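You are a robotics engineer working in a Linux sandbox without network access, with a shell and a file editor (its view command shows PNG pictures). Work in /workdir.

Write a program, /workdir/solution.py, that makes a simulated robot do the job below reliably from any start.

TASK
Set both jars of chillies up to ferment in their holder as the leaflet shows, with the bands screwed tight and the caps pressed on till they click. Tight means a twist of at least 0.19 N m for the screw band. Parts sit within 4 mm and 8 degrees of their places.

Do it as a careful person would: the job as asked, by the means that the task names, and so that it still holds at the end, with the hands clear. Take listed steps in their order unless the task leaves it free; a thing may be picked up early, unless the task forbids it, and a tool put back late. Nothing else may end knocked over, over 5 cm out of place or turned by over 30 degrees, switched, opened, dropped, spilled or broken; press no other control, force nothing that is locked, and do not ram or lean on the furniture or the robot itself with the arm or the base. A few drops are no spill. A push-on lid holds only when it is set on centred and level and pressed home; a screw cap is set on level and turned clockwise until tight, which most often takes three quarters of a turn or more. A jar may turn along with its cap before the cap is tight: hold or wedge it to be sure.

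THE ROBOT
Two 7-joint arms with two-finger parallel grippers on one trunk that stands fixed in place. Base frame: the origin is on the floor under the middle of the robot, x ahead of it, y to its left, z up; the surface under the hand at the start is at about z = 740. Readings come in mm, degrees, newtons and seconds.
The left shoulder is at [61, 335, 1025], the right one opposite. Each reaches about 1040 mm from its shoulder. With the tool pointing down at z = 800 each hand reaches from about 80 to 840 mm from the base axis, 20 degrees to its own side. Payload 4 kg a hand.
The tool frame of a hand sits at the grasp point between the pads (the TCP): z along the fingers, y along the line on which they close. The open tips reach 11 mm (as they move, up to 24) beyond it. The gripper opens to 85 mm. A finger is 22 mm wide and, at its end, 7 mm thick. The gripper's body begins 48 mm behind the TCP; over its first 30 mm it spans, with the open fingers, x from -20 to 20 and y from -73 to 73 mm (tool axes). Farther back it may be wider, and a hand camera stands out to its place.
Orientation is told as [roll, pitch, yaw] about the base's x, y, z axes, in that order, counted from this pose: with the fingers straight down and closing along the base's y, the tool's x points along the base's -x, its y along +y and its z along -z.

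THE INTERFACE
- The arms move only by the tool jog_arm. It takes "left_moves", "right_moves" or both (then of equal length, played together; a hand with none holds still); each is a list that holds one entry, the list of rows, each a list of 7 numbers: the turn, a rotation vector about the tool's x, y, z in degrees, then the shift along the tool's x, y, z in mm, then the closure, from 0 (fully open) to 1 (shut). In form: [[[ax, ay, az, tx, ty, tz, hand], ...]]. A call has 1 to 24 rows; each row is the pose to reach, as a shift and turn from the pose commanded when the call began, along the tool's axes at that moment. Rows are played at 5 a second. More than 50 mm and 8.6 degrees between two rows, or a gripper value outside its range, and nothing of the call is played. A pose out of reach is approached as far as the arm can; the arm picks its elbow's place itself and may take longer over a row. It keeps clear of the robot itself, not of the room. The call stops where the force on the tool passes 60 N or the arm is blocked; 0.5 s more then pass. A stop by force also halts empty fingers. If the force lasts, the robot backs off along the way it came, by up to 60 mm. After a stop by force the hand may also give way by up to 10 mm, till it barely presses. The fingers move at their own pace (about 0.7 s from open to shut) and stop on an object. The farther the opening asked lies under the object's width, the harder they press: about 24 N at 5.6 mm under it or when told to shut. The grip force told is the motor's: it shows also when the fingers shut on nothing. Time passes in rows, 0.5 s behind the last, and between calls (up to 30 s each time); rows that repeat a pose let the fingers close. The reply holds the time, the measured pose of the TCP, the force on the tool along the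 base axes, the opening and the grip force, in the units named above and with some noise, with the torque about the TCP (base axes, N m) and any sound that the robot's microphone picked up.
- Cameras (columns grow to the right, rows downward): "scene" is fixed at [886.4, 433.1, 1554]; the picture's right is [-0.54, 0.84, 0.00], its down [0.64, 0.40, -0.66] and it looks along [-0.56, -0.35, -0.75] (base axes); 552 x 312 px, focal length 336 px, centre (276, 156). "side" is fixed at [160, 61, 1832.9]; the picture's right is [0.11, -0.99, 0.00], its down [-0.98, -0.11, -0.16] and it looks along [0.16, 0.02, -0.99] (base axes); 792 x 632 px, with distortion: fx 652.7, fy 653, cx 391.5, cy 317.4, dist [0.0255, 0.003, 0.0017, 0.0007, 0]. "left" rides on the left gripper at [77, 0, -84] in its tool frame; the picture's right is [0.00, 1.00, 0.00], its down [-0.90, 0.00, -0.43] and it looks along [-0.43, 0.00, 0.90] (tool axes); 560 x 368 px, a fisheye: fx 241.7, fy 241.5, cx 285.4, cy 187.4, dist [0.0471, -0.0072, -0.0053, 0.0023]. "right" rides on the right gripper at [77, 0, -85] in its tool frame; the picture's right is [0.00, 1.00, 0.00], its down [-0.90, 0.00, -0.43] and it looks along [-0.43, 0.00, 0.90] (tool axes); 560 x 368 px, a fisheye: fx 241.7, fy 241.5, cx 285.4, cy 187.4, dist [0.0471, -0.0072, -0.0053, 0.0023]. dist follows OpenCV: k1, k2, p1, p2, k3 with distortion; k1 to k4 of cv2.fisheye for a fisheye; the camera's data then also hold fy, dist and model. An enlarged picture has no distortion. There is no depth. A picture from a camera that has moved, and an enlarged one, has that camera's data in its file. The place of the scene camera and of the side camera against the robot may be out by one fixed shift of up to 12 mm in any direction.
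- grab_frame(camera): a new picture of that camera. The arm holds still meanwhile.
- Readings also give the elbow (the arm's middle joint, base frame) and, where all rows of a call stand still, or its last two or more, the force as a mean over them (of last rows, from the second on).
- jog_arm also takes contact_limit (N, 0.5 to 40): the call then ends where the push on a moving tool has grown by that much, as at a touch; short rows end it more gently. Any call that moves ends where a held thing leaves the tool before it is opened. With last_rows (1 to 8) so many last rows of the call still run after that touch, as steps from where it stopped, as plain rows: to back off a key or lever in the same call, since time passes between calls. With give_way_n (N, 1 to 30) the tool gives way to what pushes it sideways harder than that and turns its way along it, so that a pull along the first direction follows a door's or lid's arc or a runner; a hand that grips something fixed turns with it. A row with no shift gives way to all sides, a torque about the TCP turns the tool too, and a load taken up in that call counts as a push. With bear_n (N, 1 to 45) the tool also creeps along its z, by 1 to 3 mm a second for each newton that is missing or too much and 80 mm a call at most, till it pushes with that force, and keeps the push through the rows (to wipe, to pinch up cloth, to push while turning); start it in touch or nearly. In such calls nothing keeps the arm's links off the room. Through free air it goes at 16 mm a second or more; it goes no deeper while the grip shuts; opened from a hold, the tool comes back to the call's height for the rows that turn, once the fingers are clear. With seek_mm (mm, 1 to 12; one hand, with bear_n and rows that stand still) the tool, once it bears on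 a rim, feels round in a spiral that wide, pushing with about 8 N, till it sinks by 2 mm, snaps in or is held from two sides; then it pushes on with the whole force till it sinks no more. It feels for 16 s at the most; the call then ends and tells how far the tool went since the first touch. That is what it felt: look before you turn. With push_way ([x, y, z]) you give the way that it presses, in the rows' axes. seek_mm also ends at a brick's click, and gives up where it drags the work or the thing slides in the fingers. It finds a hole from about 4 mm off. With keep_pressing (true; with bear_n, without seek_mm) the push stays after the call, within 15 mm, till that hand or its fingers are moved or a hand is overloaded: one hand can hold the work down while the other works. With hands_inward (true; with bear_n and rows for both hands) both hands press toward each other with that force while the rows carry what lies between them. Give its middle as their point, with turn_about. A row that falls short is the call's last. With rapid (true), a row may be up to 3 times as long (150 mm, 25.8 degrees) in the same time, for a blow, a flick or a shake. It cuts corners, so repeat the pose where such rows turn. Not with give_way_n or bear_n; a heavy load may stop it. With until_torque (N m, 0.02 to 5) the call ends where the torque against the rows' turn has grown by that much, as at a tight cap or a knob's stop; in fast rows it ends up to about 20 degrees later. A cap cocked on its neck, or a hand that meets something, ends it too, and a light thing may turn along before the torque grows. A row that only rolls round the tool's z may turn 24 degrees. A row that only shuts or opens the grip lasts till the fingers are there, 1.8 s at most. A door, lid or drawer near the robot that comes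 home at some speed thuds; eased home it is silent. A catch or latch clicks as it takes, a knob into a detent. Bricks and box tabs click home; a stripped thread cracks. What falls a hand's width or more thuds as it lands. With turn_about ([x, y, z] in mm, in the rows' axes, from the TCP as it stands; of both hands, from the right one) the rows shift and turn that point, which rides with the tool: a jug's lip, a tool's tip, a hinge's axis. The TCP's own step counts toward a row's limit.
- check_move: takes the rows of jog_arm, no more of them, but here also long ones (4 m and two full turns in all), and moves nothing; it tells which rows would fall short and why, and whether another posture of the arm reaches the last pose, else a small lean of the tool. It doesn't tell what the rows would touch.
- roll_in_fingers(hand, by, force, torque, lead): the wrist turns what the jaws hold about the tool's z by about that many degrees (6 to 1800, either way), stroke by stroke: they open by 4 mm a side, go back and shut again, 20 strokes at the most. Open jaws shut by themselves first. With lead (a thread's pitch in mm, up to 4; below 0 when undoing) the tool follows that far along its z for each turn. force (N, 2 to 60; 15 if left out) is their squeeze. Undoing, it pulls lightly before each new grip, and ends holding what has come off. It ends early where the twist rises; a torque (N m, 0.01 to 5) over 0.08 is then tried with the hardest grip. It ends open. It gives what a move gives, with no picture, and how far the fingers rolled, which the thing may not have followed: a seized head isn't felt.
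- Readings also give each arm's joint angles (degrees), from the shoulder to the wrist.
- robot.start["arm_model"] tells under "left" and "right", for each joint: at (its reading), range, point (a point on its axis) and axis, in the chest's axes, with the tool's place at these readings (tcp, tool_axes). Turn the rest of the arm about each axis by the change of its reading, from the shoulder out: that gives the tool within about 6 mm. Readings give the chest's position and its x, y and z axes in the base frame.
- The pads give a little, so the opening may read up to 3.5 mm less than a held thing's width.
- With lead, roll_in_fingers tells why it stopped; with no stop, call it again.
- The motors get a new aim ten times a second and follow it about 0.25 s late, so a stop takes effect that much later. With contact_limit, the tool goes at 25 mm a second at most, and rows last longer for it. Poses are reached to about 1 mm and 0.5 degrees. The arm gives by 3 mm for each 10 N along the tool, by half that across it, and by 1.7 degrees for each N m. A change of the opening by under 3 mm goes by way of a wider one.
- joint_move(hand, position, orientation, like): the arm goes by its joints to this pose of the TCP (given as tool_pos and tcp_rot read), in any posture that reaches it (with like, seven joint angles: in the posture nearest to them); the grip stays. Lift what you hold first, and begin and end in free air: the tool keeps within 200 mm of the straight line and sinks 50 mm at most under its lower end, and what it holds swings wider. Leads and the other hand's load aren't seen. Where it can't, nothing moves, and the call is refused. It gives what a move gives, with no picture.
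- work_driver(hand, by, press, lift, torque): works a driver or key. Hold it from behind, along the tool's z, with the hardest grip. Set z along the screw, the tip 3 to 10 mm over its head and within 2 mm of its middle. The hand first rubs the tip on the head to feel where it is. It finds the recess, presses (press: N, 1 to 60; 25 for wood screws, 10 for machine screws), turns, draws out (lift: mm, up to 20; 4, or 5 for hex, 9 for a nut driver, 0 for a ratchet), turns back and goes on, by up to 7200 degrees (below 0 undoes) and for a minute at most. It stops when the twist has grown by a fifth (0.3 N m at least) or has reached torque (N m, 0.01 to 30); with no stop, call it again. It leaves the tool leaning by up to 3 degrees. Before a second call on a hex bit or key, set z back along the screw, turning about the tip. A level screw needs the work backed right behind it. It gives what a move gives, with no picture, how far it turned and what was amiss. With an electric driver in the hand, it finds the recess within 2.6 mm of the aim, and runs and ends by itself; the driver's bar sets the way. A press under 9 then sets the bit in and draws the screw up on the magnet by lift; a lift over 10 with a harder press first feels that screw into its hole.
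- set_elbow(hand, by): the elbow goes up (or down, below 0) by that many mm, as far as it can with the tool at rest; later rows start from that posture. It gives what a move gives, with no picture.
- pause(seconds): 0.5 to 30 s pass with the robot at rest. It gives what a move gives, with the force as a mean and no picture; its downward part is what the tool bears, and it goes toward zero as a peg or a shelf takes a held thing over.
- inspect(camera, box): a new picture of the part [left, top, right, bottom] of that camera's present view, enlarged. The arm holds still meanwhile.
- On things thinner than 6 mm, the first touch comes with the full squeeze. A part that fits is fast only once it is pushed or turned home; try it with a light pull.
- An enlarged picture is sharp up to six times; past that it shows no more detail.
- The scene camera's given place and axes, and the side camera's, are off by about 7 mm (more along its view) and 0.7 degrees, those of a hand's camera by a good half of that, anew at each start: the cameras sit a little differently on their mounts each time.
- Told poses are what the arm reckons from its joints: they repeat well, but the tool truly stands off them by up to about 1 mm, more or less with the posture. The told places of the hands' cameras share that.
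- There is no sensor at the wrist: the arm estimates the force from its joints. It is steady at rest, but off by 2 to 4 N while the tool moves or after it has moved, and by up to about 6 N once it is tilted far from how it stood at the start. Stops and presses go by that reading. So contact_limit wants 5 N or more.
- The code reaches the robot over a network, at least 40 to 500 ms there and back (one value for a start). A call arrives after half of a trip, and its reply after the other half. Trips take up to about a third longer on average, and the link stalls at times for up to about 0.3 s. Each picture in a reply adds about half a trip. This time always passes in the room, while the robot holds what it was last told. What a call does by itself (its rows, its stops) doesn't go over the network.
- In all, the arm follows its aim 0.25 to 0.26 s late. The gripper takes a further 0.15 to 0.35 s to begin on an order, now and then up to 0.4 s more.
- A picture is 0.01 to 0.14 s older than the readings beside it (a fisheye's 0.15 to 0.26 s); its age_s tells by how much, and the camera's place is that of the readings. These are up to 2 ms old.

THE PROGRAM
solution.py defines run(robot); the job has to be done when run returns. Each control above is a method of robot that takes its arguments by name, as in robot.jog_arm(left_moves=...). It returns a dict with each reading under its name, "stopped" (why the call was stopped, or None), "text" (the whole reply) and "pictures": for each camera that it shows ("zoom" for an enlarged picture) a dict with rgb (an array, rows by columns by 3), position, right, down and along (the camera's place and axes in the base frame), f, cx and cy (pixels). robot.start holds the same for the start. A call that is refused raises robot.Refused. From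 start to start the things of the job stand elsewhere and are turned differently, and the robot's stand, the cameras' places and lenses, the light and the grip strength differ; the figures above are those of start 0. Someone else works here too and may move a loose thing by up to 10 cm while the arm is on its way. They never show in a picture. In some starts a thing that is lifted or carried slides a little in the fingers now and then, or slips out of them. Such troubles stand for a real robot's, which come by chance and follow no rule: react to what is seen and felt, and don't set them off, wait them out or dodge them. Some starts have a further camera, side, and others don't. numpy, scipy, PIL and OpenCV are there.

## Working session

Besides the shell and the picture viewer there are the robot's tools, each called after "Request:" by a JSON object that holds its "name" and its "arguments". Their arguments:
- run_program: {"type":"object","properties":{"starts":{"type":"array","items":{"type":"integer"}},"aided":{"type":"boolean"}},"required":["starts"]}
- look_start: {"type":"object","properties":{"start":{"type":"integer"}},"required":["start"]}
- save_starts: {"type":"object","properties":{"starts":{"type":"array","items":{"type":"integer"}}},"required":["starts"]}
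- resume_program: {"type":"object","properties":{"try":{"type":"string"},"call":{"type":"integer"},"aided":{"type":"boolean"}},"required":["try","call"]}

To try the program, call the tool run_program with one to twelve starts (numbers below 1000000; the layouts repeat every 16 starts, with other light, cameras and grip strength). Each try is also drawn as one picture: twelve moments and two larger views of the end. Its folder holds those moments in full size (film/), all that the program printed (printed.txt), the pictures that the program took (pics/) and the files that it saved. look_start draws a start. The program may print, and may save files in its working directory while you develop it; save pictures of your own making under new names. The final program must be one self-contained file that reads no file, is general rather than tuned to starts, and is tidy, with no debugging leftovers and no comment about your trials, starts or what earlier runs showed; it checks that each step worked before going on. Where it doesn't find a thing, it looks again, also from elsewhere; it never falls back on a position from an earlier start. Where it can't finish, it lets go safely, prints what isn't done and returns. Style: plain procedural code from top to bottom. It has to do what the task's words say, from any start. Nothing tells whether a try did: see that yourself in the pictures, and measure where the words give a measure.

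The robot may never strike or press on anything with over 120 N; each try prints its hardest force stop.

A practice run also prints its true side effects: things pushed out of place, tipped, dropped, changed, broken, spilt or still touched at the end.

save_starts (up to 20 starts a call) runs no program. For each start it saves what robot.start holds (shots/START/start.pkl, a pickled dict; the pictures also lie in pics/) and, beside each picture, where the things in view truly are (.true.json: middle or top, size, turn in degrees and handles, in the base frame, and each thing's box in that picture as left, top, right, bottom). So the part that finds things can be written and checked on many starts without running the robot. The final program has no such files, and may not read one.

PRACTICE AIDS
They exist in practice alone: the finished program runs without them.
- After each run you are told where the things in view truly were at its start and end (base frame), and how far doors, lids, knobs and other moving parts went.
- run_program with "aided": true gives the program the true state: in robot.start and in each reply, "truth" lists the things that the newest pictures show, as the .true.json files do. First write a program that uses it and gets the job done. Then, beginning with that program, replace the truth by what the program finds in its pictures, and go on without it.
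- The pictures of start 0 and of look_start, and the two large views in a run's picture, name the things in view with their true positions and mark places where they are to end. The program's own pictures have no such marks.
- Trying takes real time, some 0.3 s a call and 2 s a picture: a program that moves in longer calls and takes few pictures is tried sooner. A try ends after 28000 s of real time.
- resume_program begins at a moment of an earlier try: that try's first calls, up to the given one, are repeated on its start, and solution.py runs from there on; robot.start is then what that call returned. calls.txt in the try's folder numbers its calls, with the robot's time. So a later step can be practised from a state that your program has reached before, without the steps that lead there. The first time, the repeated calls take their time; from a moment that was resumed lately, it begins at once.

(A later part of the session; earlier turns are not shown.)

```bash
cd /workdir && sed -n 1,330p dev/d_task.py
```

```text
# ---------------------------------------------------------------- looking round

# Views of the board from either end: ahead of its middle, towards the hand's side, and the camera's side.
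SURVEYS = [[(0, 100, 1), (0, 300, 1)], [(-90, 330, -1), (90, 150, -1)], [(70, 380, 1), (-70, 30, -1)]]


def find_holder(arm):
    for x, y in ((450, 100), (500, -80), (450, 280), (330, 60)):
        move(arm, within_reach(arm, pose_of([x, y, 1100], -90)), hold=2)
        holder = spot_holder(snapshot(arm, np.array([x + 70, y - 40, HOLDER_Z]), 400))
        if holder is not None:
            return holder
    raise Mishap('the holder is not to be seen')


def calibrate(arm, world):
    """Takes the camera's mounting error and its white from views of the holder."""
    views = [(-90, 330, 20), (-90, 225, 20), (-180, 225, 20), (-270, 225, 20), (-270, 330, 20)]
    centre, pics = on_holder(world['holder'], [0, 0, 0]), {}
    for view in sorted(views, key=lambda v: -arm['sign'] * possible_yaw(arm, centre, v[0])):
        pose = view_pose(arm, centre, *view)
        move(arm, pose if pics else raised(arm, pose, arm['goal'][2]), pose, hold=2)
        pics[view] = snapshot(arm, centre, 125)
    mount, holder, quality = fit_holder(list(pics.values()), world['holder'], 24, mount_free=True)
    if quality < .4:
        raise Mishap("the holder's edges do not show")
    patch = on_holder(holder, circle(15, 0, 20)[0])[None]
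    white = np.mean([np.median(sample(pic['image'], project(remounted(pic, mount), patch))[0], 0)
                     for pic in pics.values()], 0)
    arm.update(mount=mount, white=200 * white / white[1])
    world['holder'] = holder


def read_labels(arm, world):
    """The two stacks to be built, each with its side of the holder and its jar."""
    front = on_holder(world['holder'], [-HOLDER_HALF[0], 0, -15])
    for length, slant in ((290, 28), (330, 38), (270, 20)):
        travel(arm, world, view_pose(arm, front, 0, length, slant))
        votes = red_side(snapshot(arm, front, 110), world['holder'])
        if abs(votes) > .1:
            side = np.sign(votes)
            return [dict(side=side * sign, jar=jar, parts=[], undone=[])
                    for sign, jar in ((1, 'red jar'), (-1, 'green jar'))]
    raise Mishap("the holder's labels cannot be read")


def still_loose(world):
    """How many parts of each kind are not yet in place."""
    placed = [part['kind'] for stack in world['stacks'] for part in stack['parts']]
    counts = {'red jar': 1, 'green jar': 1, **dict.fromkeys(ON_EACH_JAR, 2)}
    return {kind: n - placed.count(kind) for kind, n in counts.items() if n > placed.count(kind)}


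def of_kind(parts, kind):
    return [part for part in parts if part['kind'] == kind]


def lacking(world, kind):
    return len(of_kind(world['loose'], kind)) < still_loose(world)[kind]


def forget(world, part):
    world['loose'] = [other for other in world['loose'] if not overlap(other, part)]


def remember(world, part):
    """Lists a part as loose. If that makes one too many, a near one was moved here or the least clear is not real."""
    forget(world, part)
    world['loose'].append(part)
    world['fixtures'] = world['fixtures'][beside(world['fixtures'], part, 6) | (world['fixtures'][:, 3] > 5)]
    same = of_kind(world['loose'], part['kind'])
    if len(same) > still_loose(world)[part['kind']]:
        forget(world, min(same, key=lambda other: other['score'] - (0 < distance(other, part) < 120)))


def is_news(world, part, certainty):
    """Whether a fit is this sure, and no part that is known to be there explains it."""
    rivals = [other for other in world['loose'] if overlap(other, part)]
    return (part['score'] > certainty * SURE_SCORES[part['kind']]
            and all(part['score'] > other['score'] and part['kind'] != other['kind'] for other in rivals))


def measure(arm, world, guess):
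    """An enlarged picture of the place where a part should be, and the part's best fit in it."""
    kind, grid = guess['kind'], plan_grid(middle(guess), (45, 45), 1.5)
    pic = snapshot(arm, middle(guess), 26 + height(kind) / 2 + radius(kind) / 2)
    if not off_holder(world['holder'], guess['pos'], -10):
        return pic, fit([pic], guess, 4)
    found = [fit_on_ground(pic, world, guess)] + detect(pic, world, kind, grid)
    if kind == 'cup' and best_of(found)['score'] < .85:
        found += detect(pic, world, kind, grid, lying=True)
    return pic, best_of(found)


def look_round(arm, world, point, half):
    """Seeks parts around a point that are not known to be there, and makes sure of each in an enlarged picture."""
    pic, grid = snapshot(arm, point, 400), plan_grid(point, half, 2)
    guesses = [guess for kind in still_loose(world) for guess in detect(pic, world, kind, grid)]
    if 'cup' in still_loose(world) and lacking(world, 'cup'):
        guesses += detect(pic, world, 'cup', grid, lying=True)
    for guess in sorted(guesses, key=lambda guess: -guess['score']):
        if is_news(world, guess, .8 if lacking(world, guess['kind']) else 1.15):
            seen = measure(arm, world, guess)[1]
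            if is_news(world, seen, 1):
                remember(world, seen)


def go_to_view(arm, world, view):
    """Takes the camera high over the board; returns the point that it looks at."""
    ahead, aside, camera_side = view
    point = on_holder(world['holder'], [ahead - 50, arm['sign'] * aside, -25])
    pose = view_pose(arm, point, -90 * arm['sign'] * camera_side, 420, 13)
    move(arm, raised(arm, arm['goal'], 1000), pose, hold=2)
    return point


def survey(arms, world, kinds):
    """Looks over the board, from one viewpoint after another, till all parts of these kinds are found."""
    for views in SURVEYS:
        for arm in sorted(arms, key=lambda arm: arm['parked']):
            for view in views:
                if not any(lacking(world, kind) for kind in kinds):
                    return
                make_way(arms, arm)
                look_round(arm, world, go_to_view(arm, world, view), (320, 230))


def get_bearings(arms):
    """Calibrates both cameras, and finds the holder, the board, the leaflet and the parts."""
    make_way(arms, arms[0])
    world = dict(holder=find_holder(arms[0]), fixtures=np.empty((0, 4)), loose=[], stacks=[], failed=[])
    pics = []
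    for arm in arms:
        make_way(arms, arm)
        calibrate(arm, world)
        world['stacks'] = world['stacks'] or read_labels(arm, world)
        pics += [snapshot(arm, go_to_view(arm, world, view), 400) for view in SURVEYS[0]]
    grid = plan_grid(world['holder'], (360, 560), 2)
    world.update(board=find_board(pics, grid), leaflet=find_leaflet(pics, grid, world['holder']))
    survey(arms, world, still_loose(world))
    world['fixtures'] = find_fixtures(pics, grid, world)
    return world


# ---------------------------------------------------------------- taking a part

def grasp_options(arm, part):
    """Poses (cost, pose) that put the pads on either side of the part, whatever stands in the way."""
    (width, level), slope = SHAPES[part['kind']]['grip'], tilt(part)
    if slope > 60:
        holds = [(share * height(part['kind']), sink) for sink in (8, 4) for share in (.8, .62)]
        pitches = {pitch: .04 * pitch for pitch in (40, 50, 60, 75, 90)}
    else:
        holds, pitches = [(level, 0), (level, -3)], {0: 0, 10: 1.5, 20: 3}
        pitches.update({pitch: .04 * pitch for pitch in (slope / 2, slope) if slope > 5})
    for spin in bearing(part['axis']) * (slope > 5) + np.arange(0, 360, 90 if slope > 60 else 15):
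        for pitch in {sign * p for p in pitches for sign in (-1, 1)}:
            frame = turn(lean_to(part['axis'])) @ turn(spin * UP) @ DOWN @ turn([0, pitch, 0])
            for rank, (level, sink) in enumerate(holds):
                pos = part['pos'] + level * part['axis'] - (fingertip(width) - sink) * frame[:, 2]
                pose = pose_from(pos, frame, easy_yaw(arm, pos))
                lean, twist = np.linalg.norm(pose[4:]), abs(pose[3] - easy_yaw(arm, pos))
                if lean < 52 and twist < YAW_RANGE:
                    yield .6 * rank + pitches[abs(pitch)] + .01 * lean + .002 * abs(pose[3] - arm['goal'][3]), pose


def backed_off(pose, part, gap):
    """The grasp drawn back along the fingers till their tips are this far from the part."""
    along = frame_of(pose)[:, 2]
    depth = ((surface(part) - pose[:3]) @ along).min()
    return shifted(pose, (depth - gap - fingertip(SHAPES[part['kind']]['grip'][0])) * along)


def hover_pose(arm, pose, part):
    return raised(arm, backed_off(pose, part, 45), 858)


def plan_grasp(arm, world, part):
    """The best grasp that is clear and in reach, and the opening for it; None if there is none."""
    width, cloud = SHAPES[part['kind']]['grip'][0], obstacles(world, but=part)
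    floor = plan_grid(middle(part), (100, 100), 4).reshape(-1, 3)
    floor[:, 2] = ground(world['board'] + [0, 0, 2], floor)
    cloud = np.vstack([cloud[np.hypot(*(cloud[:, :2] - part['pos'][:2]).T) < 260], with_margin(floor, 1.5)])
    options = []
    for cost, pose in grasp_options(arm, part):
        if wrist_fits(arm, world, shifted(pose, 10 * UP)):
            cost += sum(2 for other in world['failed'] if np.abs(pose - other).max() < 20)
            for extra, penalty in ((18, 0), (8, 1)):
                share = min(room(cloud, pose, width + extra, width), 1)
                if share > .1:
                    options.append((cost + penalty + 6 * (1 - share), pose, width + extra))
    refused = []
    for _, pose, opening in sorted(options, key=lambda option: option[0]):
        if len(refused) < 14 and all(np.abs(pose - other)[3:].max() > 4 for other in refused):
            if reachable(arm, route(arm, world, hover_pose(arm, pose, part)) + [pose]):
                return pose, opening
            refused.append(pose)
    return None


def grounded(world, part):
    """A part that stands flat on the ground, with its height and axis made exact."""
    if tilt(part) < 4 and abs(hover_gap(world['board'], part)) < 4:
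        part = dict(part, axis=UP)
        return dict(part, pos=part['pos'] - hover_gap(world['board'], part) * UP)
    return part


def look_closely(arm, world, part):
    """Notes what stands around a part now, and returns a picture of the part and its pose in it."""
    pic, seen = measure(arm, world, part)
    forget(world, part)
    there = seen['score'] > GOOD_SCORE and (distance(seen, part) < 12 or is_news(world, seen, 1))
    if there:
        seen = fit([pic], seen, 1.3, (30, 3, 10))
        remember(world, dict(seen, score=1))
    look_round(arm, world, middle(part), (140, 140))
    if not there:
        raise Mishap(f"the {part['kind']} is not where it was")
    return pic, seen


def flipped(part):
    return dict(part, pos=top(part), axis=-part['axis'])


def closed_end(arm, world, bell):
    """The way a lying bell's closed end points: its open end shows dark."""
    brightness = []
    for guess in (bell, flipped(bell)):
        travel(arm, world, view_pose(arm, guess['pos'], bearing(guess['axis']), 220, 27))
        pic = snapshot(arm, middle(guess), 45)
        guess = fit([pic], slide(pic, guess, 6), 3, (30, 3, 5))
        end, side = (circle(2.5, 0, 12)[0] @ turn(lean_to(guess['axis'])).T + centre
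                     for centre in (guess['pos'] + 3 * UP, middle(guess) + 8 * UP))
        values = sample(pic['image'][..., 0], project(pic, np.array([end, side]))).mean(1)
        brightness.append(values[0] / max(values[1], .01))
    return bell['axis'] * (1 if brightness[0] < brightness[1] else -1)


def approach(arm, world, part):
    """Hovers over a part till it is measured from where it will be taken; returns the picture, part and grasp."""
    pic, way = None, None
    for _ in range(5):
        if part['kind'] == 'bell' and tilt(part) > 60:
            way = closed_end(arm, world, part) if way is None else way
            part = part if part['axis'] @ way > 0 else flipped(part)
        grasp = plan_grasp(arm, world, grounded(world, part))
        if grasp:
            arm.update(grasp=grasp[0], opening=min(grasp[1], 85))
            hover = hover_pose(arm, grasp[0], part)
            if pic and np.abs(hover - arm['goal']).max() < 12:
                return pic, part, grasp[0]
        elif pic:
            break
        else:
            hover = view_pose(arm, top(part), arm['goal'][3], 220, 22)
        travel(arm, world, hover)
        pic, part = look_closely(arm, world, part)
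    raise Mishap(f"no clear grasp of the {part['kind']} was found")


def take(arm, world, part):
    kind = part['kind']
    first_pic, part, grasp = approach(arm, world, part)
    planned = grounded(world, part)
    move(arm, backed_off(grasp, part, 12), step=25, hold=2)
    pic = snapshot(arm, middle(part), 20 + height(kind) / 2 + radius(kind) / 2)
    part = grounded(world, fit([first_pic, pic], part, 2, (30, 3, 10)))
    if fit([pic], part, 1.3)['edges'] < .3:
        raise Mishap(f'the {kind} is not where it was')
    level = SHAPES[kind]['grip'][1]
    grasp = shifted(grasp, part['pos'] - planned['pos'] + level * (part['axis'] - planned['axis']))
    move(arm, backed_off(grasp, part, 8), grasp, step=5, contact_limit=8)
    if np.linalg.norm((arm['pose'] - grasp)[:3]) > 3:
        raise Mishap(f'the fingers met something beside the {kind}')
    opening = arm['opening']
    set_fingers(arm, 0)
    if abs(arm['width'] + .7 - SHAPES[kind]['grip'][0]) > 3.5:
        set_fingers(arm, opening)
        raise Mishap(f'the fingers did not close on the {kind}')
    held = in_hand(arm, part)
    arm['held'] = dict(held, pos=held['pos'] - [0, (held['pos'] + level * held['axis'])[1], 0])
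    forget(world, part)
    move(arm, shifted(arm['goal'], 30 * UP), step=15)


# ---------------------------------------------------------------- putting it in place

def pocket(world, stack):
    return on_holder(world['holder'], [0, stack['side'] * POCKET_OFFSET, POCKET_FLOOR_Z - HOLDER_Z])


def stack_top(stack):
    return max([HOLDER_Z] + [top(part)[2] for part in stack['parts']])


def measure_held(arm):
    """Looks at how the part lies in the fingers, where it may have slid or tipped."""
    part, frame = carried(arm), frame_of(arm['pose'])
    pic = snapshot(arm, middle(part), 20 + height(part['kind']) / 2 + radius(part['kind']) / 2)
    pads = part['pos'] + SHAPES[part['kind']]['grip'][1] * part['axis']
    best = fit([pic], part, 2, (10, 10, 10))
    for slid, tipped in [(s, t) for t in (0, -8, 8, -16, 16) for s in (0, 4, 8)] * int(best['edges'] < .75):
        tip = turn(tipped * frame[:, 1])
        guess = dict(part, pos=pads + tip @ (part['pos'] - pads) - slid * UP, axis=tip @ part['axis'])
        guess = fit([pic], slide(pic, guess, 4.5), 3, (10, 10, 10))
        best = guess if guess['edges'] > best['edges'] + .05 else best
    if best['edges'] > .5:
        arm['held'] = in_hand(arm, best)


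def sight_target(arm, world, stack):
    """The middle (x, y) of what is to take the held part, seen past that part."""
    below = {'band': 'lid', 'cup': 'lid', 'bell': 'cup', 'cap': 'cup'}.get(arm['held']['kind'])
    if below:
        part = of_kind(stack['parts'], below)[0]
        part = dict(part, kind='grommet') if below == 'lid' else part
        pic = snapshot(arm, top(part), 40)
        hide(pic, surface(carried(arm)))
        seen = fit([pic], part, 3, (30, .5, 1))
        if seen['score'] > GOOD_SCORE:
            return top(seen)[:2]
        if below == 'cup':
            return top(part)[:2]
    pic = snapshot(arm, on_holder(world['holder'], [0, stack['side'] * 30, 0]), 130)
    for part in [carried(arm)] + [part for s in world['stacks'] for part in s['parts']]:
        hide(pic, surface(part))
    _, holder, quality = fit_holder([pic], world['holder'], 10)
```

```bash
cd /workdir && sed -n '331,$p' dev/d_task.py
```

```text
    if quality < .2:
        raise Mishap('the holder is not where it was')
    world['holder'] = holder
    return pocket(world, stack)[:2]


def upright_pose(arm, foot, yaw):
    """The hand's pose that stands the held part upright with its foot here."""
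    pose = pose_of([0, 0, 0], yaw)
    pose[4:] = -lean_to(carried(arm, pose)['axis'])
    return shifted(pose, foot - carried(arm, pose)['pos'])


def placing_yaw(arm, world, foot):
    """A yaw at which the hand, leaning as the held part needs, is clear and in reach."""
    if np.linalg.norm(upright_pose(arm, foot, 0)[4:]) < 10:
        return arm['goal'][3]
    cloud, easy, options = obstacles(world), easy_yaw(arm, foot), []
    for yaw in easy + np.arange(-180, 181, 20):
        pose = upright_pose(arm, foot + 8 * UP, yaw)
        share = min(room(cloud, pose, arm['width'] + 14, arm['width']), 1)
        if share > .2 and wrist_fits(arm, world, pose):
            stretch = abs(np.linalg.norm(wrist_offset(arm, pose)) - 520)
            options.append((stretch + .5 * abs(yaw - easy) - 400 * share, pose))
    for _, pose in sorted(options, key=lambda option: option[0]):
        if reachable(arm, route(arm, world, pose) + [shifted(pose, -25 * UP)]):
            return pose[3]
    raise Mishap(f"the {arm['held']['kind']} cannot be turned upright")


def release_height(arm, stack, yaw):
    """How low the held part's foot is to go: to its seat, or till the fingers near the mouth it drops into."""
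    kind = arm['held']['kind']
    seat = POCKET_FLOOR_Z + SHAPES[kind]['seat']
    if kind not in ('weight', 'bell'):
        return seat
    pose = upright_pose(arm, np.zeros(3), yaw)
    lowest = min((pose[:3] + frame_of(pose) @ [x, 0, fingertip(arm['width'])])[2] for x in (-11, 11))
    return max(seat, stack_top(stack) + (-6 if kind == 'weight' else 3) - lowest)


def lower(arm, level):
    """Lowers the held part till its foot is at this level or it touches; returns how far it stayed above."""
    for limit in (6, 7):
        above = carried(arm)['pos'][2] - level
        reply = move(arm, shifted(arm['goal'], -above * UP), step=3, contact_limit=limit)
        if not reply['stopped'] or carried(arm)['pos'][2] - level < 5:
            break
    return carried(arm)['pos'][2] - level


def pushing(arm, force, inwards=.4):
    """Options of a move that presses down. The arm bends outwards under the load, so the push is aimed inwards."""
    way = unit(-UP - inwards * heading(bearing(arm['pose'][:3] - arm['shoulder'])))
    return dict(bear_n=force, push_way=(way @ frame_of(arm['goal'])).tolist())


def press(arm, force, hold=3):
    move(arm, hold=hold, **pushing(arm, force))


def press_till_click(arm, forces):
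    for force in forces:
        press(arm, force)
        if arm['clicked']:
            return True
    return False


def let_go(arm):
    kind, arm['held'] = arm['held']['kind'], None
    set_fingers(arm, SHAPES[kind]['grip'][0] + (5 if kind == 'weight' else 14))
    move(arm, shifted(arm['goal'], 35 * UP), step=12)


def put(arm, world, stack):
    """Puts the held part onto the stack and lets go; returns where it should be now."""
    kind, centre = arm['held']['kind'], pocket(world, stack)
    for nudge in ((0, 0), (0, 0), (1, 0), (-1, 0), (0, 1), (0, -1)):
        view = pose_of([centre[0] - 38, centre[1], 0], -180)
        lowest = min(surface(carried(arm, view))[:, 2].min(), -fingertip(arm['width']))
        travel(arm, world, within_reach(arm, shifted(view, (stack_top(stack) + 38 - lowest) * UP)))
        measure_held(arm)
        foot = np.r_[sight_target(arm, world, stack) + nudge, stack_top(stack)]
        yaw = placing_yaw(arm, world, foot)
        if np.linalg.norm(upright_pose(arm, foot, yaw)[4:]) > 10:
            travel(arm, world, upright_pose(arm, foot + 30 * UP, yaw))
        move(arm, upright_pose(arm, foot + 25 * UP, yaw), upright_pose(arm, foot + 5 * UP, yaw), step=15)
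        level, overshoot = release_height(arm, stack, yaw), 0 if kind in ('weight', 'bell') else 3
        arm['clicked'] = False
        above = lower(arm, level - overshoot) - overshoot
        if kind == 'cap':
            stack['clicked'] = press_till_click(arm, (10, 19))
        elif above > 2.5 and overshoot:
            move(arm, hold=2, seek_mm=3, **pushing(arm, 12, inwards=0))
            above = carried(arm)['pos'][2] - level
        if above < 2.5 or kind == 'cap':
            let_go(arm)
            return dict(kind=kind, pos=np.r_[foot[:2], POCKET_FLOOR_Z + SHAPES[kind]['seat']], axis=UP)
        move(arm, shifted(arm['goal'], 25 * UP), step=12)
    raise Mishap(f'the {kind} does not go into its place')


def set_down(arm, world, near):
    """Stands the held part on the free spot of the board that is nearest to a place."""
    grid = plan_grid(world['holder'], (200, 360), 10).reshape(-1, 3) + BOARD_Z * UP
    grid = grid[(grid[:, :2] @ world['board'][:, :2].T - world['board'][:, 2]).max(1) < -35]
    crowding = np.maximum(85 - cKDTree(obstacles(world)[:, :2]).query(grid[:, :2])[0], 0)
    stretch = np.maximum(np.hypot(*(grid - arm['shoulder'])[:, :2].T) - 630, 0)
    foot = grid[np.argmin(np.hypot(*(grid - near)[:, :2].T) + 20 * (crowding + stretch))]
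    yaw = placing_yaw(arm, world, foot + 10 * UP)
    travel(arm, world, upright_pose(arm, foot + 25 * UP, yaw))
    measure_held(arm)
    move(arm, upright_pose(arm, foot + 10 * UP, yaw), step=10)
    lower(arm, BOARD_Z - 3)
    remember(world, dict(carried(arm), score=1))
    let_go(arm)


def look_at_placed(arm, world, part):
    """The best fit of a part that was just put in place; if it does not show, it is sought from other sides."""
    best = dict(part, score=0)
    for yaw, slant in ((arm['goal'][3], 22), (-100, 28), (-260, 28)):
        travel(arm, world, view_pose(arm, top(part), yaw, 185 if part['kind'] == 'weight' else 165, slant))
        pic = snapshot(arm, middle(part), 22 + height(part['kind']) / 2 + radius(part['kind']) / 2)
        jar = 'jar' in part['kind']
        guesses = [fit([pic], part, 3, (30, .1, .2) if jar else (30, 3, 4))]
        if guesses[0]['score'] < .6 and not jar:
            guesses += [fit([pic], slide(pic, dict(part, pos=part['pos'] + z * UP), 9), 4) for z in (0, 5, 10)]
        best = best_of([best] + guesses)
        if best['score'] > GOOD_SCORE:
            break
    return best


def sits_right(part, meant):
    shift = part['pos'] - meant['pos']
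    return np.hypot(*shift[:2]) < 4 and abs(shift[2]) < 3.5 and tilt(part) < 7


# ---------------------------------------------------------------- bands and caps

BAND_SCREWED_DOWN = 89.5
TIGHT, TOO_TIGHT = .22, .8
WEIGHT_PLAY = 1.7


def roll(arm, by, swing=15, **options):
    return move(arm, arm['goal'] + pose_of([0, 0, 0], by), swing=swing, **options)


def screw_down(arm, band, strokes):
    """Turns the band by its side, pressing lightly so that the jar stays until the band is down."""
    (width, level), seated = SHAPES['band']['grip'], POCKET_FLOOR_Z + BAND_SCREWED_DOWN
    yaw, arm['opening'] = easy_yaw(arm, band['pos']) + 110, width + 16
    for stroke in range(strokes):
        foot = np.r_[band['pos'][:2], max(band['pos'][2] - 2.5 * stroke, seated)]
        grasp = pose_of(foot + (level + fingertip(width)) * UP, yaw)
        move(arm, shifted(np.r_[grasp[:3], arm['goal'][3], 0, 0, 0], 25 * UP), step=20)
        roll(arm, yaw - arm['goal'][3])
        move(arm, grasp, step=8, hold=1)
        set_fingers(arm, 0)
        if abs(arm['width'] - width) > 4:
            set_fingers(arm, width + 16)
            raise Mishap('the fingers did not close on the band')
        roll(arm, -220, swing=11, bear_n=8)
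        set_fingers(arm, width + 16)
    move(arm, shifted(arm['goal'], 35 * UP), step=12)
    return dict(band, pos=np.r_[band['pos'][:2], seated])


def touch_top(arm, part, opening, yaw):
    """Sets the fingertips onto the top of a part."""
    arm['opening'] = opening
    pose = pose_of(top(part) + fingertip(opening) * UP, yaw)
    move(arm, shifted(np.r_[pose[:3], arm['goal'][3:]], 30 * UP), shifted(pose, 30 * UP), hold=2)
    move(arm, shifted(pose, 8 * UP), step=10)
    move(arm, shifted(pose, -4 * UP), step=3, contact_limit=6)


def lift_off(arm):
    press(arm, 3, hold=2)
    return move(arm, shifted(arm['goal'], 35 * UP), step=10)


def tighten(arm, band):
    """Turns the band by its top, pressing so hard that the jar is wedged on the pocket's floor; returns the twist."""
    twists, torque = [], arm['side'] + '_wrist_torque'
    for force in (32, 38):
        touch_top(arm, band, 36, easy_yaw(arm, band['pos']) + 15)
        press(arm, force)
        reply = roll(arm, -30, swing=4, until_torque=TOO_TIGHT, **pushing(arm, force))
        free = lift_off(arm)
        twists.append(TOO_TIGHT if 'torque' in (reply['stopped'] or '') else reply[torque][2] - free[torque][2])
    return np.mean(twists)


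def centre_weight(arm, weight, meant):
    """Draws the weight to the middle of its jar, with the fingertips pressed onto its knob."""
    touch_top(arm, weight, 0, arm['goal'][3])
    press(arm, 6, hold=2)
    move(arm, shifted(arm['goal'], (meant['pos'] - weight['pos']) * [1, 1, 0]), step=1, hold=2, **pushing(arm, 6, 0))
    lift_off(arm)


def press_home(arm, cap):
    arm['clicked'] = False
    touch_top(arm, cap, 10, arm['goal'][3])
    clicked = press_till_click(arm, (20, 32))
    lift_off(arm)
    return clicked


# ---------------------------------------------------------------- the job

def span(arm, point):
    return np.hypot(*(point - arm['shoulder'])[:2])


def ranked_arms(arms, part, place):
    """The arms that reach the part, first the one that has least to stretch to it and to its place."""
    able = [arm for arm in arms if span(arm, part['pos']) < 700] or arms
    return sorted(able, key=lambda arm: max(span(arm, part['pos']), span(arm, place), 520) + 20 * arm['parked'])


def fetch_and_put(arms, arm, world, stack, part):
    """One try at bringing a loose part onto the stack."""
    kind, place = part['kind'], pocket(world, stack)
    take(arm, world, part)
    if span(arm, place) > 680:
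        set_down(arm, world, place)
        raise Mishap(f'the {kind} is handed over by way of the board')
    meant = put(arm, world, stack)
    seen = look_at_placed(arm, world, meant)
    if seen['score'] < GOOD_SCORE:
        survey(arms, world, [kind])
        make_way(arms, arm)
        if not lacking(world, kind):
            raise Mishap(f'the {kind} fell beside its place')
        stack['undone'].append(f'the {kind} could not be seen in its place')
        seen = meant
    elif kind == 'cap' and not stack['clicked'] and tilt(seen) < 10:
        stack['clicked'] = press_home(arm, seen)
        seen = look_at_placed(arm, world, meant)
    elif kind == 'weight':
        for _ in range(3):
            if distance(seen, meant) > WEIGHT_PLAY and top(seen)[2] < stack_top(stack):
                centre_weight(arm, seen, meant)
                seen = look_at_placed(arm, world, meant)
    if not sits_right(seen, meant):
        if kind != 'weight' or top(seen)[2] > stack_top(stack) + 3:
            remember(world, dict(seen, score=1))
            raise Mishap(f'the {kind} sits askew')
        stack['undone'].append('the weight lies off the middle')
    stack['parts'].append(dict(meant, pos=np.r_[seen['pos'][:2], meant['pos'][2]]))


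def recover(arm, world):
    """Gets the hand free after a mishap; what it holds is stood on the board."""
    try:
        move(arm, raised(arm, arm['goal'], min(arm['goal'][2] + 40, 1000)), step=15)
        if arm['held']:
            set_down(arm, world, arm['pose'][:3])
    except (Mishap, arm['robot'].Refused) as trouble:
        print(f'While getting clear: {trouble}')


def add_part(arms, world, stack, kind):
    """Brings the next part onto a stack, trying again after a mishap; returns the arm that did it, or None."""
    world['failed'] = []
    for attempt in range(10):
        arm = min(arms, key=lambda arm: arm['parked'])
        try:
            if not of_kind(world['loose'], kind):
                survey(arms, world, [kind])
            parts = sorted(of_kind(world['loose'], kind), key=lambda part: -stack['side'] * part['pos'][1])
            parts = [part for part in parts if part['pos'][2] > BOARD_Z + 10 and tilt(part) < 60] or parts
            choices = [(arm, part) for part in parts for arm in ranked_arms(arms, part, pocket(world, stack))]
            if not choices:
                return None
            arm, part = choices[attempt // 2 % len(choices)]
            make_way(arms, arm)
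            fetch_and_put(arms, arm, world, stack, part)
            return arm
        except (Mishap, arm['robot'].Refused) as trouble:
            print(f"{stack['jar']}: {trouble}")
            world['failed'].append(arm['grasp'])
            recover(arm, world)
    return None


def close_band(arm, world, stack):
    """Screws the stack's band down and tight; True if it is."""
    for strokes in (3, 2, 2):
        try:
            meant = screw_down(arm, stack['parts'][-1], strokes)
            seen = look_at_placed(arm, world, meant)
            stack['parts'][-1] = dict(seen, axis=UP) if seen['score'] > GOOD_SCORE else meant
            if sits_right(seen, meant) and tighten(arm, dict(meant, pos=np.r_[seen['pos'][:2], meant['pos'][2]])) > TIGHT:
                return True
        except (Mishap, arm['robot'].Refused) as trouble:
            print(f"{stack['jar']}: {trouble}")
            recover(arm, world)
    return False


def assemble(arms, world):
    """Works through the leaflet's steps, each for both jars; returns what is left undone."""
    stacks = sorted(world['stacks'], key=lambda stack: stack['side'])
    for step in ['jar'] + ON_EACH_JAR:
        for stack in list(stacks):
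            arm = add_part(arms, world, stack, stack['jar'] if step == 'jar' else step)
            if arm is None:
                stack['undone'].append(f'the {step} and all after it are not in place')
                stacks = [other for other in stacks if other is not stack]
            elif step == 'band' and not close_band(arm, world, stack):
                stack['undone'].append('the band may not be tight')
            elif step == 'cap' and not stack['clicked']:
                stack['undone'].append('the cap was not heard to click')
        stacks.reverse()
    return [f"{stack['jar']}: {what}" for stack in world['stacks'] for what in stack['undone']]


def run(robot):
    arms = [new_arm(robot, 'left'), new_arm(robot, 'right')]
    try:
        undone = assemble(arms, get_bearings(arms))
    except (Mishap, robot.Refused) as trouble:
        undone = [f'the jars are not set up: {trouble}']
    for arm in arms:
        try:
            park(arm)
        except (Mishap, robot.Refused) as trouble:
            print(f'While getting clear: {trouble}')
    print('Not done: ' + '; '.join(undone) if undone else 'Both jars are set up.')
```

```bash
cd /workdir && cat dev/b_vis.py
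```

```text
# ---------------------------------------------------------------- pictures

def remounted(pic, mount):
    """The picture with its camera shifted and turned by the mounting error."""
    return {**pic, 'eye': pic['eye'] + mount[:3] @ pic['axes'], 'axes': turn(mount[3:6]) @ pic['axes']}


def prepare(raw, white):
    """A white-balanced picture with its pinhole camera."""
    u, _, vt = np.linalg.svd(np.array([raw['right'], raw['down'], raw['along']]))
    image = cv2.GaussianBlur((raw['rgb'] / white).astype(np.float32), (0, 0), .8)
    smooth = cv2.GaussianBlur(image, (0, 0), .8) + .03
    tones = np.log(smooth[..., 0] / smooth[..., 1]), np.log(smooth[..., 2] / smooth[..., 1]), smooth.max(2) - .03
    return dict(image=image, tones=tones, eye=np.array(raw['position'], float), axes=u @ vt, f=raw['f'],
                centre=np.array([raw['cx'], raw['cy']]) - .5, clear=np.ones(image.shape[:2], np.float32), layers={})


def project(pic, points):
    c = (points - pic['eye']) @ pic['axes'].T
    return c[..., :2] / np.maximum(c[..., 2:], 1) * pic['f'] + pic['centre']


def hide(pic, points):
    """Masks what these points cover in the picture."""
    cv2.fillConvexPoly(pic['clear'], cv2.convexHull(project(pic, points).astype(np.int32)), 0)


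def sample(image, uv, border=cv2.BORDER_CONSTANT):
    uv = uv.astype(np.float32)
    return cv2.remap(image, uv[..., 0], uv[..., 1], cv2.INTER_LINEAR, borderMode=border)


def layer(pic, name):
    """How much each pixel shows a colour, a thin bright line, or a jar's tint."""
    if name not in pic['layers']:
        red, blue, _ = pic['tones']
        if name == 'ridge':
            size = 2 * int(3 * pic['f'] / (pic['eye'][2] - HOLDER_Z)) + 1
            value = np.minimum(6 * cv2.morphologyEx(pic['image'].min(2), cv2.MORPH_TOPHAT, np.ones((size, size))), 1)
        elif name == 'red tint':
            value = np.clip(red - .3, 0, .5)
        elif name == 'green tint':
            value = np.clip(-red - .5 * np.maximum(blue, -.4) - .15, 0, .4)
        else:
            value = np.all([(t > low) & (t < high) for t, (low, high) in zip(pic['tones'], COLOURS[name])], 0)
        pic['layers'][name] = value.astype(np.float32)
    return pic['layers'][name]


def plan_grid(centre, half, step):
    x, y = np.meshgrid(*[c + np.arange(-h, h + 1, step) for c, h in zip(centre[:2], half)])
    return np.dstack([x, y, np.zeros_like(x)])


def from_above(pic, image, grid, z):
    """The image laid onto the level plane z."""
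    return sample(image * pic['clear'], project(pic, grid + z * UP))


def across(pic, points, tangents):
    """Where outline points lie in the picture, with the directions along and across the outline."""
    uv = project(pic, points)
    along = unit(project(pic, points + .1 * tangents) - uv)
    return uv, along, along[:, ::-1] * [1, -1]


def contrast(difference, sense):
    return np.linalg.norm(difference, axis=2) if sense is None else np.maximum(difference * sense[:, None], 0)


def find_edges(pic, points, tangents, image, sense, reach):
    """The best edge within reach (pixels) of each outline point: place, normal and weight."""
    uv, along, normal = across(pic, points, tangents)
    step = .5 if reach < 6 else 1.0
    s = np.arange(-reach - 1, reach + 1.01, step)
    line = uv[:, None] + s[:, None] * normal[:, None]
    profile = sum(sample(image, line + a * along[:, None], cv2.BORDER_REPLICATE) for a in (-1.5, 0, 1.5)) / 3
    g = 100 * contrast(profile[:, 2:] - profile[:, :-2], sense) / step
    s = s[1:-1]
    peak = g * (g >= np.roll(g, 1, 1)) * (g >= np.roll(g, -1, 1))
    k = 1 + np.argmax((np.sqrt(peak) * np.exp(-.7 * (s / reach) ** 2))[:, 1:-1], axis=1)
    i = np.arange(len(k))
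    before, crest, after = g[i, k - 1], g[i, k], g[i, k + 1]
    shift = s[k] + step * np.clip(.5 * (before - after) / np.minimum(before - 2 * crest + after, -1e-6), -1, 1)
    weight = np.clip((peak[i, k] - 1) / 4, 0, 1) * (sample(pic['clear'], uv[None])[0] > .99)
    return uv + shift[:, None] * normal, normal, weight


# ---------------------------------------------------------------- fitting the parts

def in_sight(shape, points, eye):
    """Which points of a part its own body does not hide; all in the part's frame."""
    ray = points[:, None] + unit(eye - points)[:, None] * np.r_[np.arange(.8, 6, .6), np.arange(6, 70, 2)][:, None]
    r, z = np.hypot(ray[..., 0], ray[..., 1]), ray[..., 2]
    hidden = [((r > r0 + .1 * np.sign(r0 - .01)) & (r < r1 - .1) & (z > z0 + .1) & (z < z1 - .1)).any(1)
              for r0, r1, z0, z1 in shape['solids']]
    return ~np.any(hidden, 0)


def outline(pic, part):
    """The part's visible edges (points, tangents), the image that shows them, and their sense in it."""
    shape, frame = SHAPES[part['kind']], turn(lean_to(part['axis']))
    eye = (pic['eye'] - part['pos']) @ frame
    curves = [circle(r, z, max(16, int(2.4 * r))) for r, z in shape['rings']]
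    aside = np.hypot(*eye[:2])
    for r, z0, z1 in shape['walls']:
        if aside > 1.05 * r:
            z = np.linspace(z0, z1, int((z1 - z0) / 2.6) + 2)[1:-1, None]
            for side in (-1, 1):
                way = bearing(eye) + side * np.degrees(np.arccos(r / aside))
                curves.append((r * heading(way) + z * UP, UP + 0 * z))
    points, tangents = np.vstack([c[0] for c in curves]), np.vstack([c[1] for c in curves])
    keep, image, sense = in_sight(shape, points, eye), pic['image'], None
    if 'tint' in shape:
        # A jar shows its label from the front, and its chillies in full colour only through the mouth.
        r_chillies, r_mouth = (np.hypot(*(eye + (points - eye) * ((z - eye[2]) / (points[:, 2:] - eye[2])))[:, :2].T)
                               for z in (70, 100))
        facing = (unit(points[:, :2]) * unit(eye - points)[:, :2]).sum(1) > .06
        keep &= np.where(points[:, 2] < 50, facing, (r_chillies < 25.6) & (r_mouth < 21.6))
        image, sense = layer(pic, shape['tint']), np.repeat(shape['colour_inside'], [len(c[0]) for c in curves])[keep]
    return points[keep] @ frame.T + part['pos'], tangents[keep] @ frame.T, image, sense


def pixels_per_mm(pic, part):
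    return pic['f'] / np.linalg.norm(pic['eye'] - middle(part))


def match(pic, part, reach):
    """The part's outline points and the edges found within reach (mm) of them."""
    curve, pixels = outline(pic, part), max(1.5, np.round(reach * pixels_per_mm(pic, part)))
    return curve[0], pixels, *find_edges(pic, *curve, pixels)


def slide(pic, part, span):
    """The part shifted on the level, by up to span, to where its outline meets the most contrast."""
    points, tangents, image, sense = outline(pic, part)
    shifts = plan_grid((0, 0), (span, span), 1.5).reshape(-1, 3)
    uv = project(pic, points[:, None] + shifts)
    step = across(pic, points, tangents)[2][:, None] * 1.2 * pixels_per_mm(pic, part)
    votes = contrast(sample(image, uv + step, cv2.BORDER_REPLICATE) - sample(image, uv - step, cv2.BORDER_REPLICATE), sense)
    return dict(part, pos=part['pos'] + shifts[np.argmax((np.minimum(votes, .15) * sample(pic['clear'], uv)).sum(0))])


def rate(pic, part):
    """How well the picture shows the part's edges, and its colours, at this pose; each from 0 to 1."""
    shape, frame = SHAPES[part['kind']], turn(lean_to(part['axis']))
    points, reach, edges, _, weight = match(pic, part, .5)
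    uv = project(pic, points)
    shown = sample(pic['clear'], uv[None])[0] > .99
    if shown.mean() < .5:
        return 0.0, 0.0
    on_edge = np.sqrt(weight) * (np.linalg.norm(edges - uv, axis=1) < .75 * reach)
    colours = []
    for colour, r, z in shape['skin']:
        points = circle(r, z, 32)[0]
        uv = project(pic, points @ frame.T + part['pos'])[None]
        keep = in_sight(shape, points, (pic['eye'] - part['pos']) @ frame) & (sample(pic['clear'], uv)[0] > .99)
        if keep.sum() > 4:
            colours.append(sample(layer(pic, colour), uv)[0, keep].mean())
    return on_edge[shown].mean(), min(1, 1.25 * np.mean(colours or [0]))


def fit(pics, part, reach=3.0, slack=(30, 10, 20)):
    """Moves a part onto its edges in the pictures; slack is how far it may go sideways, up and in tilt."""
    first, part = part, dict(part)
    stiffness = np.square(3 / np.array([slack[0], slack[0], slack[1]] + [np.radians(slack[2])] * 3))
    for near in [r for r in (8, 5.5, 4, 3, 2, 1.3, .8, .5, .4) if r <= reach]:
        rows, gaps, weights, scales = [], [], [], []
        for pic in pics:
            points, pixels, edges, normal, weight = match(pic, part, near)
            c = (points - pic['eye']) @ pic['axes'].T
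            pull = np.c_[normal, -(normal * c[:, :2]).sum(1) / c[:, 2]] * (pic['f'] / c[:, 2:]) @ pic['axes']
            rows.append(np.c_[pull, np.cross(points - part['pos'], pull)])
            gaps.append(((edges - project(pic, points)) * normal).sum(1))
            weights.append(weight)
            scales.append(np.full(len(weight), max(.7, pixels / 3)))
        rows, gaps, weights, scales = (np.concatenate(a) for a in (rows, gaps, weights, scales))
        strayed = np.r_[part['pos'] - first['pos'], np.cross(first['axis'], part['axis'])]
        x = np.zeros(6)
        for _ in range(5):
            w = weights / (1 + ((rows @ x - gaps) / scales) ** 2) / scales ** 2
            x = np.linalg.solve(rows.T @ (w[:, None] * rows) + np.diag(stiffness), rows.T @ (w * gaps) - stiffness * strayed)
        part.update(pos=part['pos'] + x[:3], axis=turn(np.degrees(x[3:])) @ part['axis'])
    edges, colours = np.mean([rate(pic, part) for pic in pics], 0)
    return dict(part, edges=edges, colours=colours, score=edges * (.5 + .5 * colours))


def spots(pic, face, grid, allowed):
    """Places, best first, where the picture shows this face of a part."""
    colour, r0, r1, z = face
    step = grid[0, 1, 0] - grid[0, 0, 0]
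    r = np.hypot(*np.mgrid[-20:21, -20:21]) * step
    inside, around = (r >= r0) & (r <= r1), (r > r1 + 3) & (r < r1 + 8) | (r < r0 - 3)
    plane = from_above(pic, layer(pic, colour), grid, BOARD_Z - 3 + z)
    response = cv2.filter2D(plane, -1, inside / inside.sum() - around / around.sum())
    peaks = np.argwhere(allowed & (response > .2) & (response == cv2.dilate(response, np.ones((15, 15)))))
    peaks = sorted(peaks, key=lambda p: -response[tuple(p)])[:10]
    return [grid[tuple(p)] + (BOARD_Z - 3 + z) * UP for p in peaks]


def ground(board, points):
    """The height of the board or the table under these points."""
    return np.where((points[..., :2] @ board[:, :2].T < board[:, 2]).all(-1), BOARD_Z, TABLE_Z)


def hover_gap(board, part):
    """How far the part floats above the ground; negative if it sinks in."""
    points = surface(part)
    return (points[:, 2] - ground(board - [0, 0, 3], points)).min()


def settled(board, part, eye):
    """The part moved along the line of sight until it rests on the ground."""
    ray = middle(part) - eye
    return dict(part, pos=part['pos'] - ray * hover_gap(board, part) / ray[2])


def resting_poses(board, kind, spot, lying):
    """The ways a part seen at this spot may rest: upright, tipped off the edge of the board, or lying."""
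    axes = [heading(way) for way in range(0, 360, 30)] if lying else [UP]
    if kind == 'bell':
        axes += [heading(way) for way in range(0, 180, 30)]
    elif kind != 'cup':
        outside = board[:, :2] @ spot[:2] - board[:, 2]
        ways = [np.r_[edge[:2], 0] for edge, d in zip(board, outside) if -15 < d < radius(kind) + 15]
        ways += [unit(sum(ways))] if len(ways) > 1 else []
        tilts = (11, 17) if 'jar' in kind else (13, 21, 29)
        axes += [unit(UP + way * np.tan(np.radians(t))) for way in ways for t in tilts]
    return [dict(kind=kind, pos=spot - axis * (SHAPES[kind]['spot'][3] if axis[2] else height(kind) / 2), axis=axis)
            for axis in axes]


def fit_on_ground(pic, world, guess):
    """The fit of a part that rests on the ground near the guess; it counts less if it floats, and not in the holder."""
    board, tipped = world['board'], tilt(guess) > 4
    part = settled(board, slide(pic, settled(board, guess, pic['eye']), 12), pic['eye'])
    part = fit([pic], part, 3, (30, 3, 8 if tipped else 3))
    part['score'] -= min(.15, .025 * max(0, abs(hover_gap(board, part)) - 2)) + .03 * tipped
    part['score'] *= off_holder(world['holder'], surface(part), -7).all()
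    return part


def best_of(parts):
    return max(parts, key=lambda part: part['score'])


def open_ground(world, grid):
    """Where loose parts can be: on or beside the board, but not on the holder or the leaflet."""
    board, leaflet = world['board'], world['leaflet']
    allowed = ((grid[..., :2] @ board[:, :2].T - board[:, 2]).max(-1) < 150) & off_holder(world['holder'], grid, 0)
    if leaflet:
        depth, across_it = grid @ heading(leaflet['way']), grid @ heading(leaflet['way'] + 90)
        allowed &= (depth < leaflet['foot']) | (across_it < leaflet['ends'][0]) | (across_it > leaflet['ends'][1])
    return allowed


def detect(pic, world, kind, grid, lying=False):
    """Whatever looks like a part of this kind on the ground; cups are sought either standing or lying."""
    face = ('pale', 0, 13, 16) if lying else SHAPES[kind]['spot']
    return [best_of([fit_on_ground(pic, world, guess) for guess in resting_poses(world['board'], kind, spot, lying)])
            for spot in spots(pic, face, grid, open_ground(world, grid))]


def distance(a, b):
    return np.linalg.norm((middle(a) - middle(b))[:2])


def overlap(a, b):
    return distance(a, b) < max(.7 * (radius(a['kind']) + radius(b['kind'])), 21)


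def beside(points, part, margin):
    """Which points lie, seen from above, at least this far from the part."""
    return cKDTree(surface(part)[:, :2]).query(points[..., :2], distance_upper_bound=margin)[0] > margin


# ---------------------------------------------------------------- holder, board and leaflet

def disc(size):
    return cv2.getStructuringElement(cv2.MORPH_ELLIPSE, (size, size))


def regions(mask, grid):
    """The contours (x, y) of a mask's regions, largest first."""
    contours = cv2.findContours(mask.astype(np.uint8), cv2.RETR_EXTERNAL, cv2.CHAIN_APPROX_NONE)[0]
    return [grid[c[:, 0, 1], c[:, 0, 0], :2].astype(np.float32) for c in sorted(contours, key=cv2.contourArea)[::-1]]


def spot_holder(pic):
    """A rough (x, y, yaw) of the holder, a white block of known size; None if it does not show."""
    grid = plan_grid(pic['eye'], (450, 450), 3)
    plane = from_above(pic, pic['image'].min(2), grid, HOLDER_Z)
    best, least = None, 45
    for level in np.percentile(plane[plane > 0], range(40, 96, 5)):
        for contour in regions(cv2.morphologyEx(np.uint8(plane > level), cv2.MORPH_OPEN, np.ones((9, 9))), grid):
            (x, y), (a, b), angle = cv2.minAreaRect(contour)
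            misfit = abs(min(a, b) - 2 * HOLDER_HALF[0]) + abs(max(a, b) - 2 * HOLDER_HALF[1])
            misfit += 100 * (1 - cv2.contourArea(contour) / max(a * b, 1))
            if misfit < least:
                best, least = np.array([x, y, (angle + (90 if a > b else 0) + 90) % 180 - 90]), misfit
    return best


def on_holder(holder, points):
    """Points given from the middle of the holder's top, in the base frame."""
    return np.asarray(points, float) @ turn(holder[2] * UP).T + [holder[0], holder[1], HOLDER_Z]


def off_holder(holder, points, margin):
    return (np.abs((points - on_holder(holder, [0, 0, 0])) @ turn(holder[2] * UP))[..., :2] - HOLDER_HALF).max(-1) > margin


def fit_holder(pics, holder, reach, mount_free=False):
    """Fits the holder's (x, y, yaw) to edges within reach (pixels), and if asked the camera's mounting error."""
    along, curves = np.linspace(-.93, .93, 30)[:, None], []
    for side in (-1, 1):
        rim, tangents = circle(POCKET_RADIUS, 0, 48)
        curves.append((rim + [0, side * POCKET_OFFSET, 0], tangents))
        for out, way, (a, b) in ((0, 90, HOLDER_HALF), (90, 0, HOLDER_HALF[::-1])):
            curves.append((side * a * heading(out) + along * b * heading(way), heading(way) + 0 * along))
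    points, tangents = np.vstack([c[0] for c in curves]), np.vstack([c[1] for c in curves])
    stiffness = np.r_[2, 2, 2, 20, 20, 20] * (1 if mount_free else 1e3)
    x = np.r_[np.zeros(6), holder]
    for near in [r for r in (24, 16, 10, 6, 3, 2) if r <= reach]:
        found = [find_edges(remounted(pic, x), on_holder(x[6:], points), tangents @ turn(x[8] * UP).T,
                            pic['image'], None, near) for pic in pics]

        def gaps(x):
            return np.concatenate([((project(remounted(pic, x), on_holder(x[6:], points)) - edges) * normal).sum(1)
                                   for pic, (edges, normal, _) in zip(pics, found)])

        def cost(x):
            r = weights * gaps(x) / scale
            return np.r_[np.sign(r) * scale * np.sqrt(np.log1p(r * r)), x[:6] * stiffness]

        weights, scale = np.concatenate([f[2] for f in found]), max(1, near / 3)
        x = least_squares(cost, x).x
    return x[:6], x[6:], np.mean((np.abs(gaps(x)) < 1.5) & (weights > .3))


def shared_view(pics, colour, grid):
    """Where every picture that covers a place of the board's level shows this colour."""
    seen = np.array([from_above(pic, 1.0, grid, BOARD_Z - 1) > .99 for pic in pics])
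    shows = np.array([from_above(pic, layer(pic, colour), grid, BOARD_Z - 1) > .5 for pic in pics])
    return seen.any(0) & (shows | ~seen).all(0), (shows & seen).any(0)


def find_board(pics, grid):
    """The blue board's four edges, each as its outward normal (x, y) and its offset."""
    blue = cv2.morphologyEx(np.uint8(shared_view(pics, 'blue', grid)[1]), cv2.MORPH_OPEN, disc(7))
    contour = regions(cv2.morphologyEx(blue, cv2.MORPH_CLOSE, disc(7)), grid)[0]
    corners, edges = cv2.boxPoints(cv2.minAreaRect(contour)), []
    for a, b in zip(corners, np.roll(corners, 1, 0)):
        normal = unit((a + b) / 2 - corners.mean(0))
        dx, dy, x, y = cv2.fitLine(contour[(a - contour) @ normal < 15], cv2.DIST_L1, 0, .01, .01)[:, 0]
        normal = np.array([dy, -dx]) * np.sign(np.dot([dy, -dx], normal))
        edges.append([*normal, normal @ [x, y] + 1])
    return np.array(edges, float)


def find_leaflet(pics, grid, holder):
    """The standing leaflet's foot: the way it faces from the holder, its offset that way, and its two ends."""
    pale = shared_view(pics, 'pale', grid)[0] & (grid[..., 0] > holder[0] + HOLDER_HALF[0] + 20)
    pale = cv2.morphologyEx(cv2.morphologyEx(np.uint8(pale), cv2.MORPH_OPEN, disc(5)), cv2.MORPH_CLOSE, disc(9))
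    sheets = [contour for contour in regions(pale, grid) if cv2.contourArea(contour) > 8000]
    if not sheets:
        return None
    contour = min(sheets, key=lambda c: np.linalg.norm(c - holder[:2], axis=1).min())
    depths = {way: contour @ heading(way)[:2] for way in range(-45, 46)}
    lines = [(way, depths[way].min() + d) for way in depths for d in range(2, 60, 2)]
    way, foot = max(lines, key=lambda line: (np.abs(depths[line[0]] - line[1]) < 3).sum())
    along = contour[np.abs(depths[way] - foot) < 6] @ heading(way + 90)[:2]
    return dict(way=way, foot=foot - 2, ends=(along.min() - 15, along.max() + 15))


def find_fixtures(pics, grid, world):
    """Points (x, y, z, wanted clearance) on the low white things around, and on the leaflet."""
    front, leaflet = world['board'][np.argmin(world['board'][:, 0])], world['leaflet']
    pale = shared_view(pics, 'pale', grid)[0] & open_ground(world, grid) & off_holder(world['holder'], grid, 14)
    pale &= grid[..., :2] @ front[:2] < front[2]
    for part in world['loose']:
        pale &= beside(grid, part, 12)
    pale = cv2.morphologyEx(np.uint8(pale), cv2.MORPH_OPEN, disc(5))
    fixtures = [with_margin(grid[::2, ::2][pale[::2, ::2] > 0] + (BOARD_Z + 17) * UP, 5)]
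    if leaflet:
        s, z = (a.reshape(-1, 1) for a in np.mgrid[leaflet['ends'][0]:leaflet['ends'][1] + 5:10, 0:271:10])
        wall = s * heading(leaflet['way'] + 90) + (leaflet['foot'] + .33 * z) * heading(leaflet['way'])
        fixtures.append(with_margin(wall + (TABLE_Z + z) * UP, 16))
    return np.vstack(fixtures)


def with_margin(points, margin):
    return np.c_[points, np.full(len(points), margin)]


def red_side(pic, holder):
    """From -1 to 1: whether the labels on the holder's front put the red jar on the right or the left."""
    y, z = np.meshgrid(np.arange(35, 76, 2), np.arange(-20, -9, 2))
    votes = 0
    for side in (-1, 1):
        uv = project(pic, on_holder(holder, np.dstack([0 * y - HOLDER_HALF[0], side * y, z])))
        votes += side * (sample(layer(pic, 'red'), uv) - sample(layer(pic, 'green'), uv)).mean() / 2
    return votes
```

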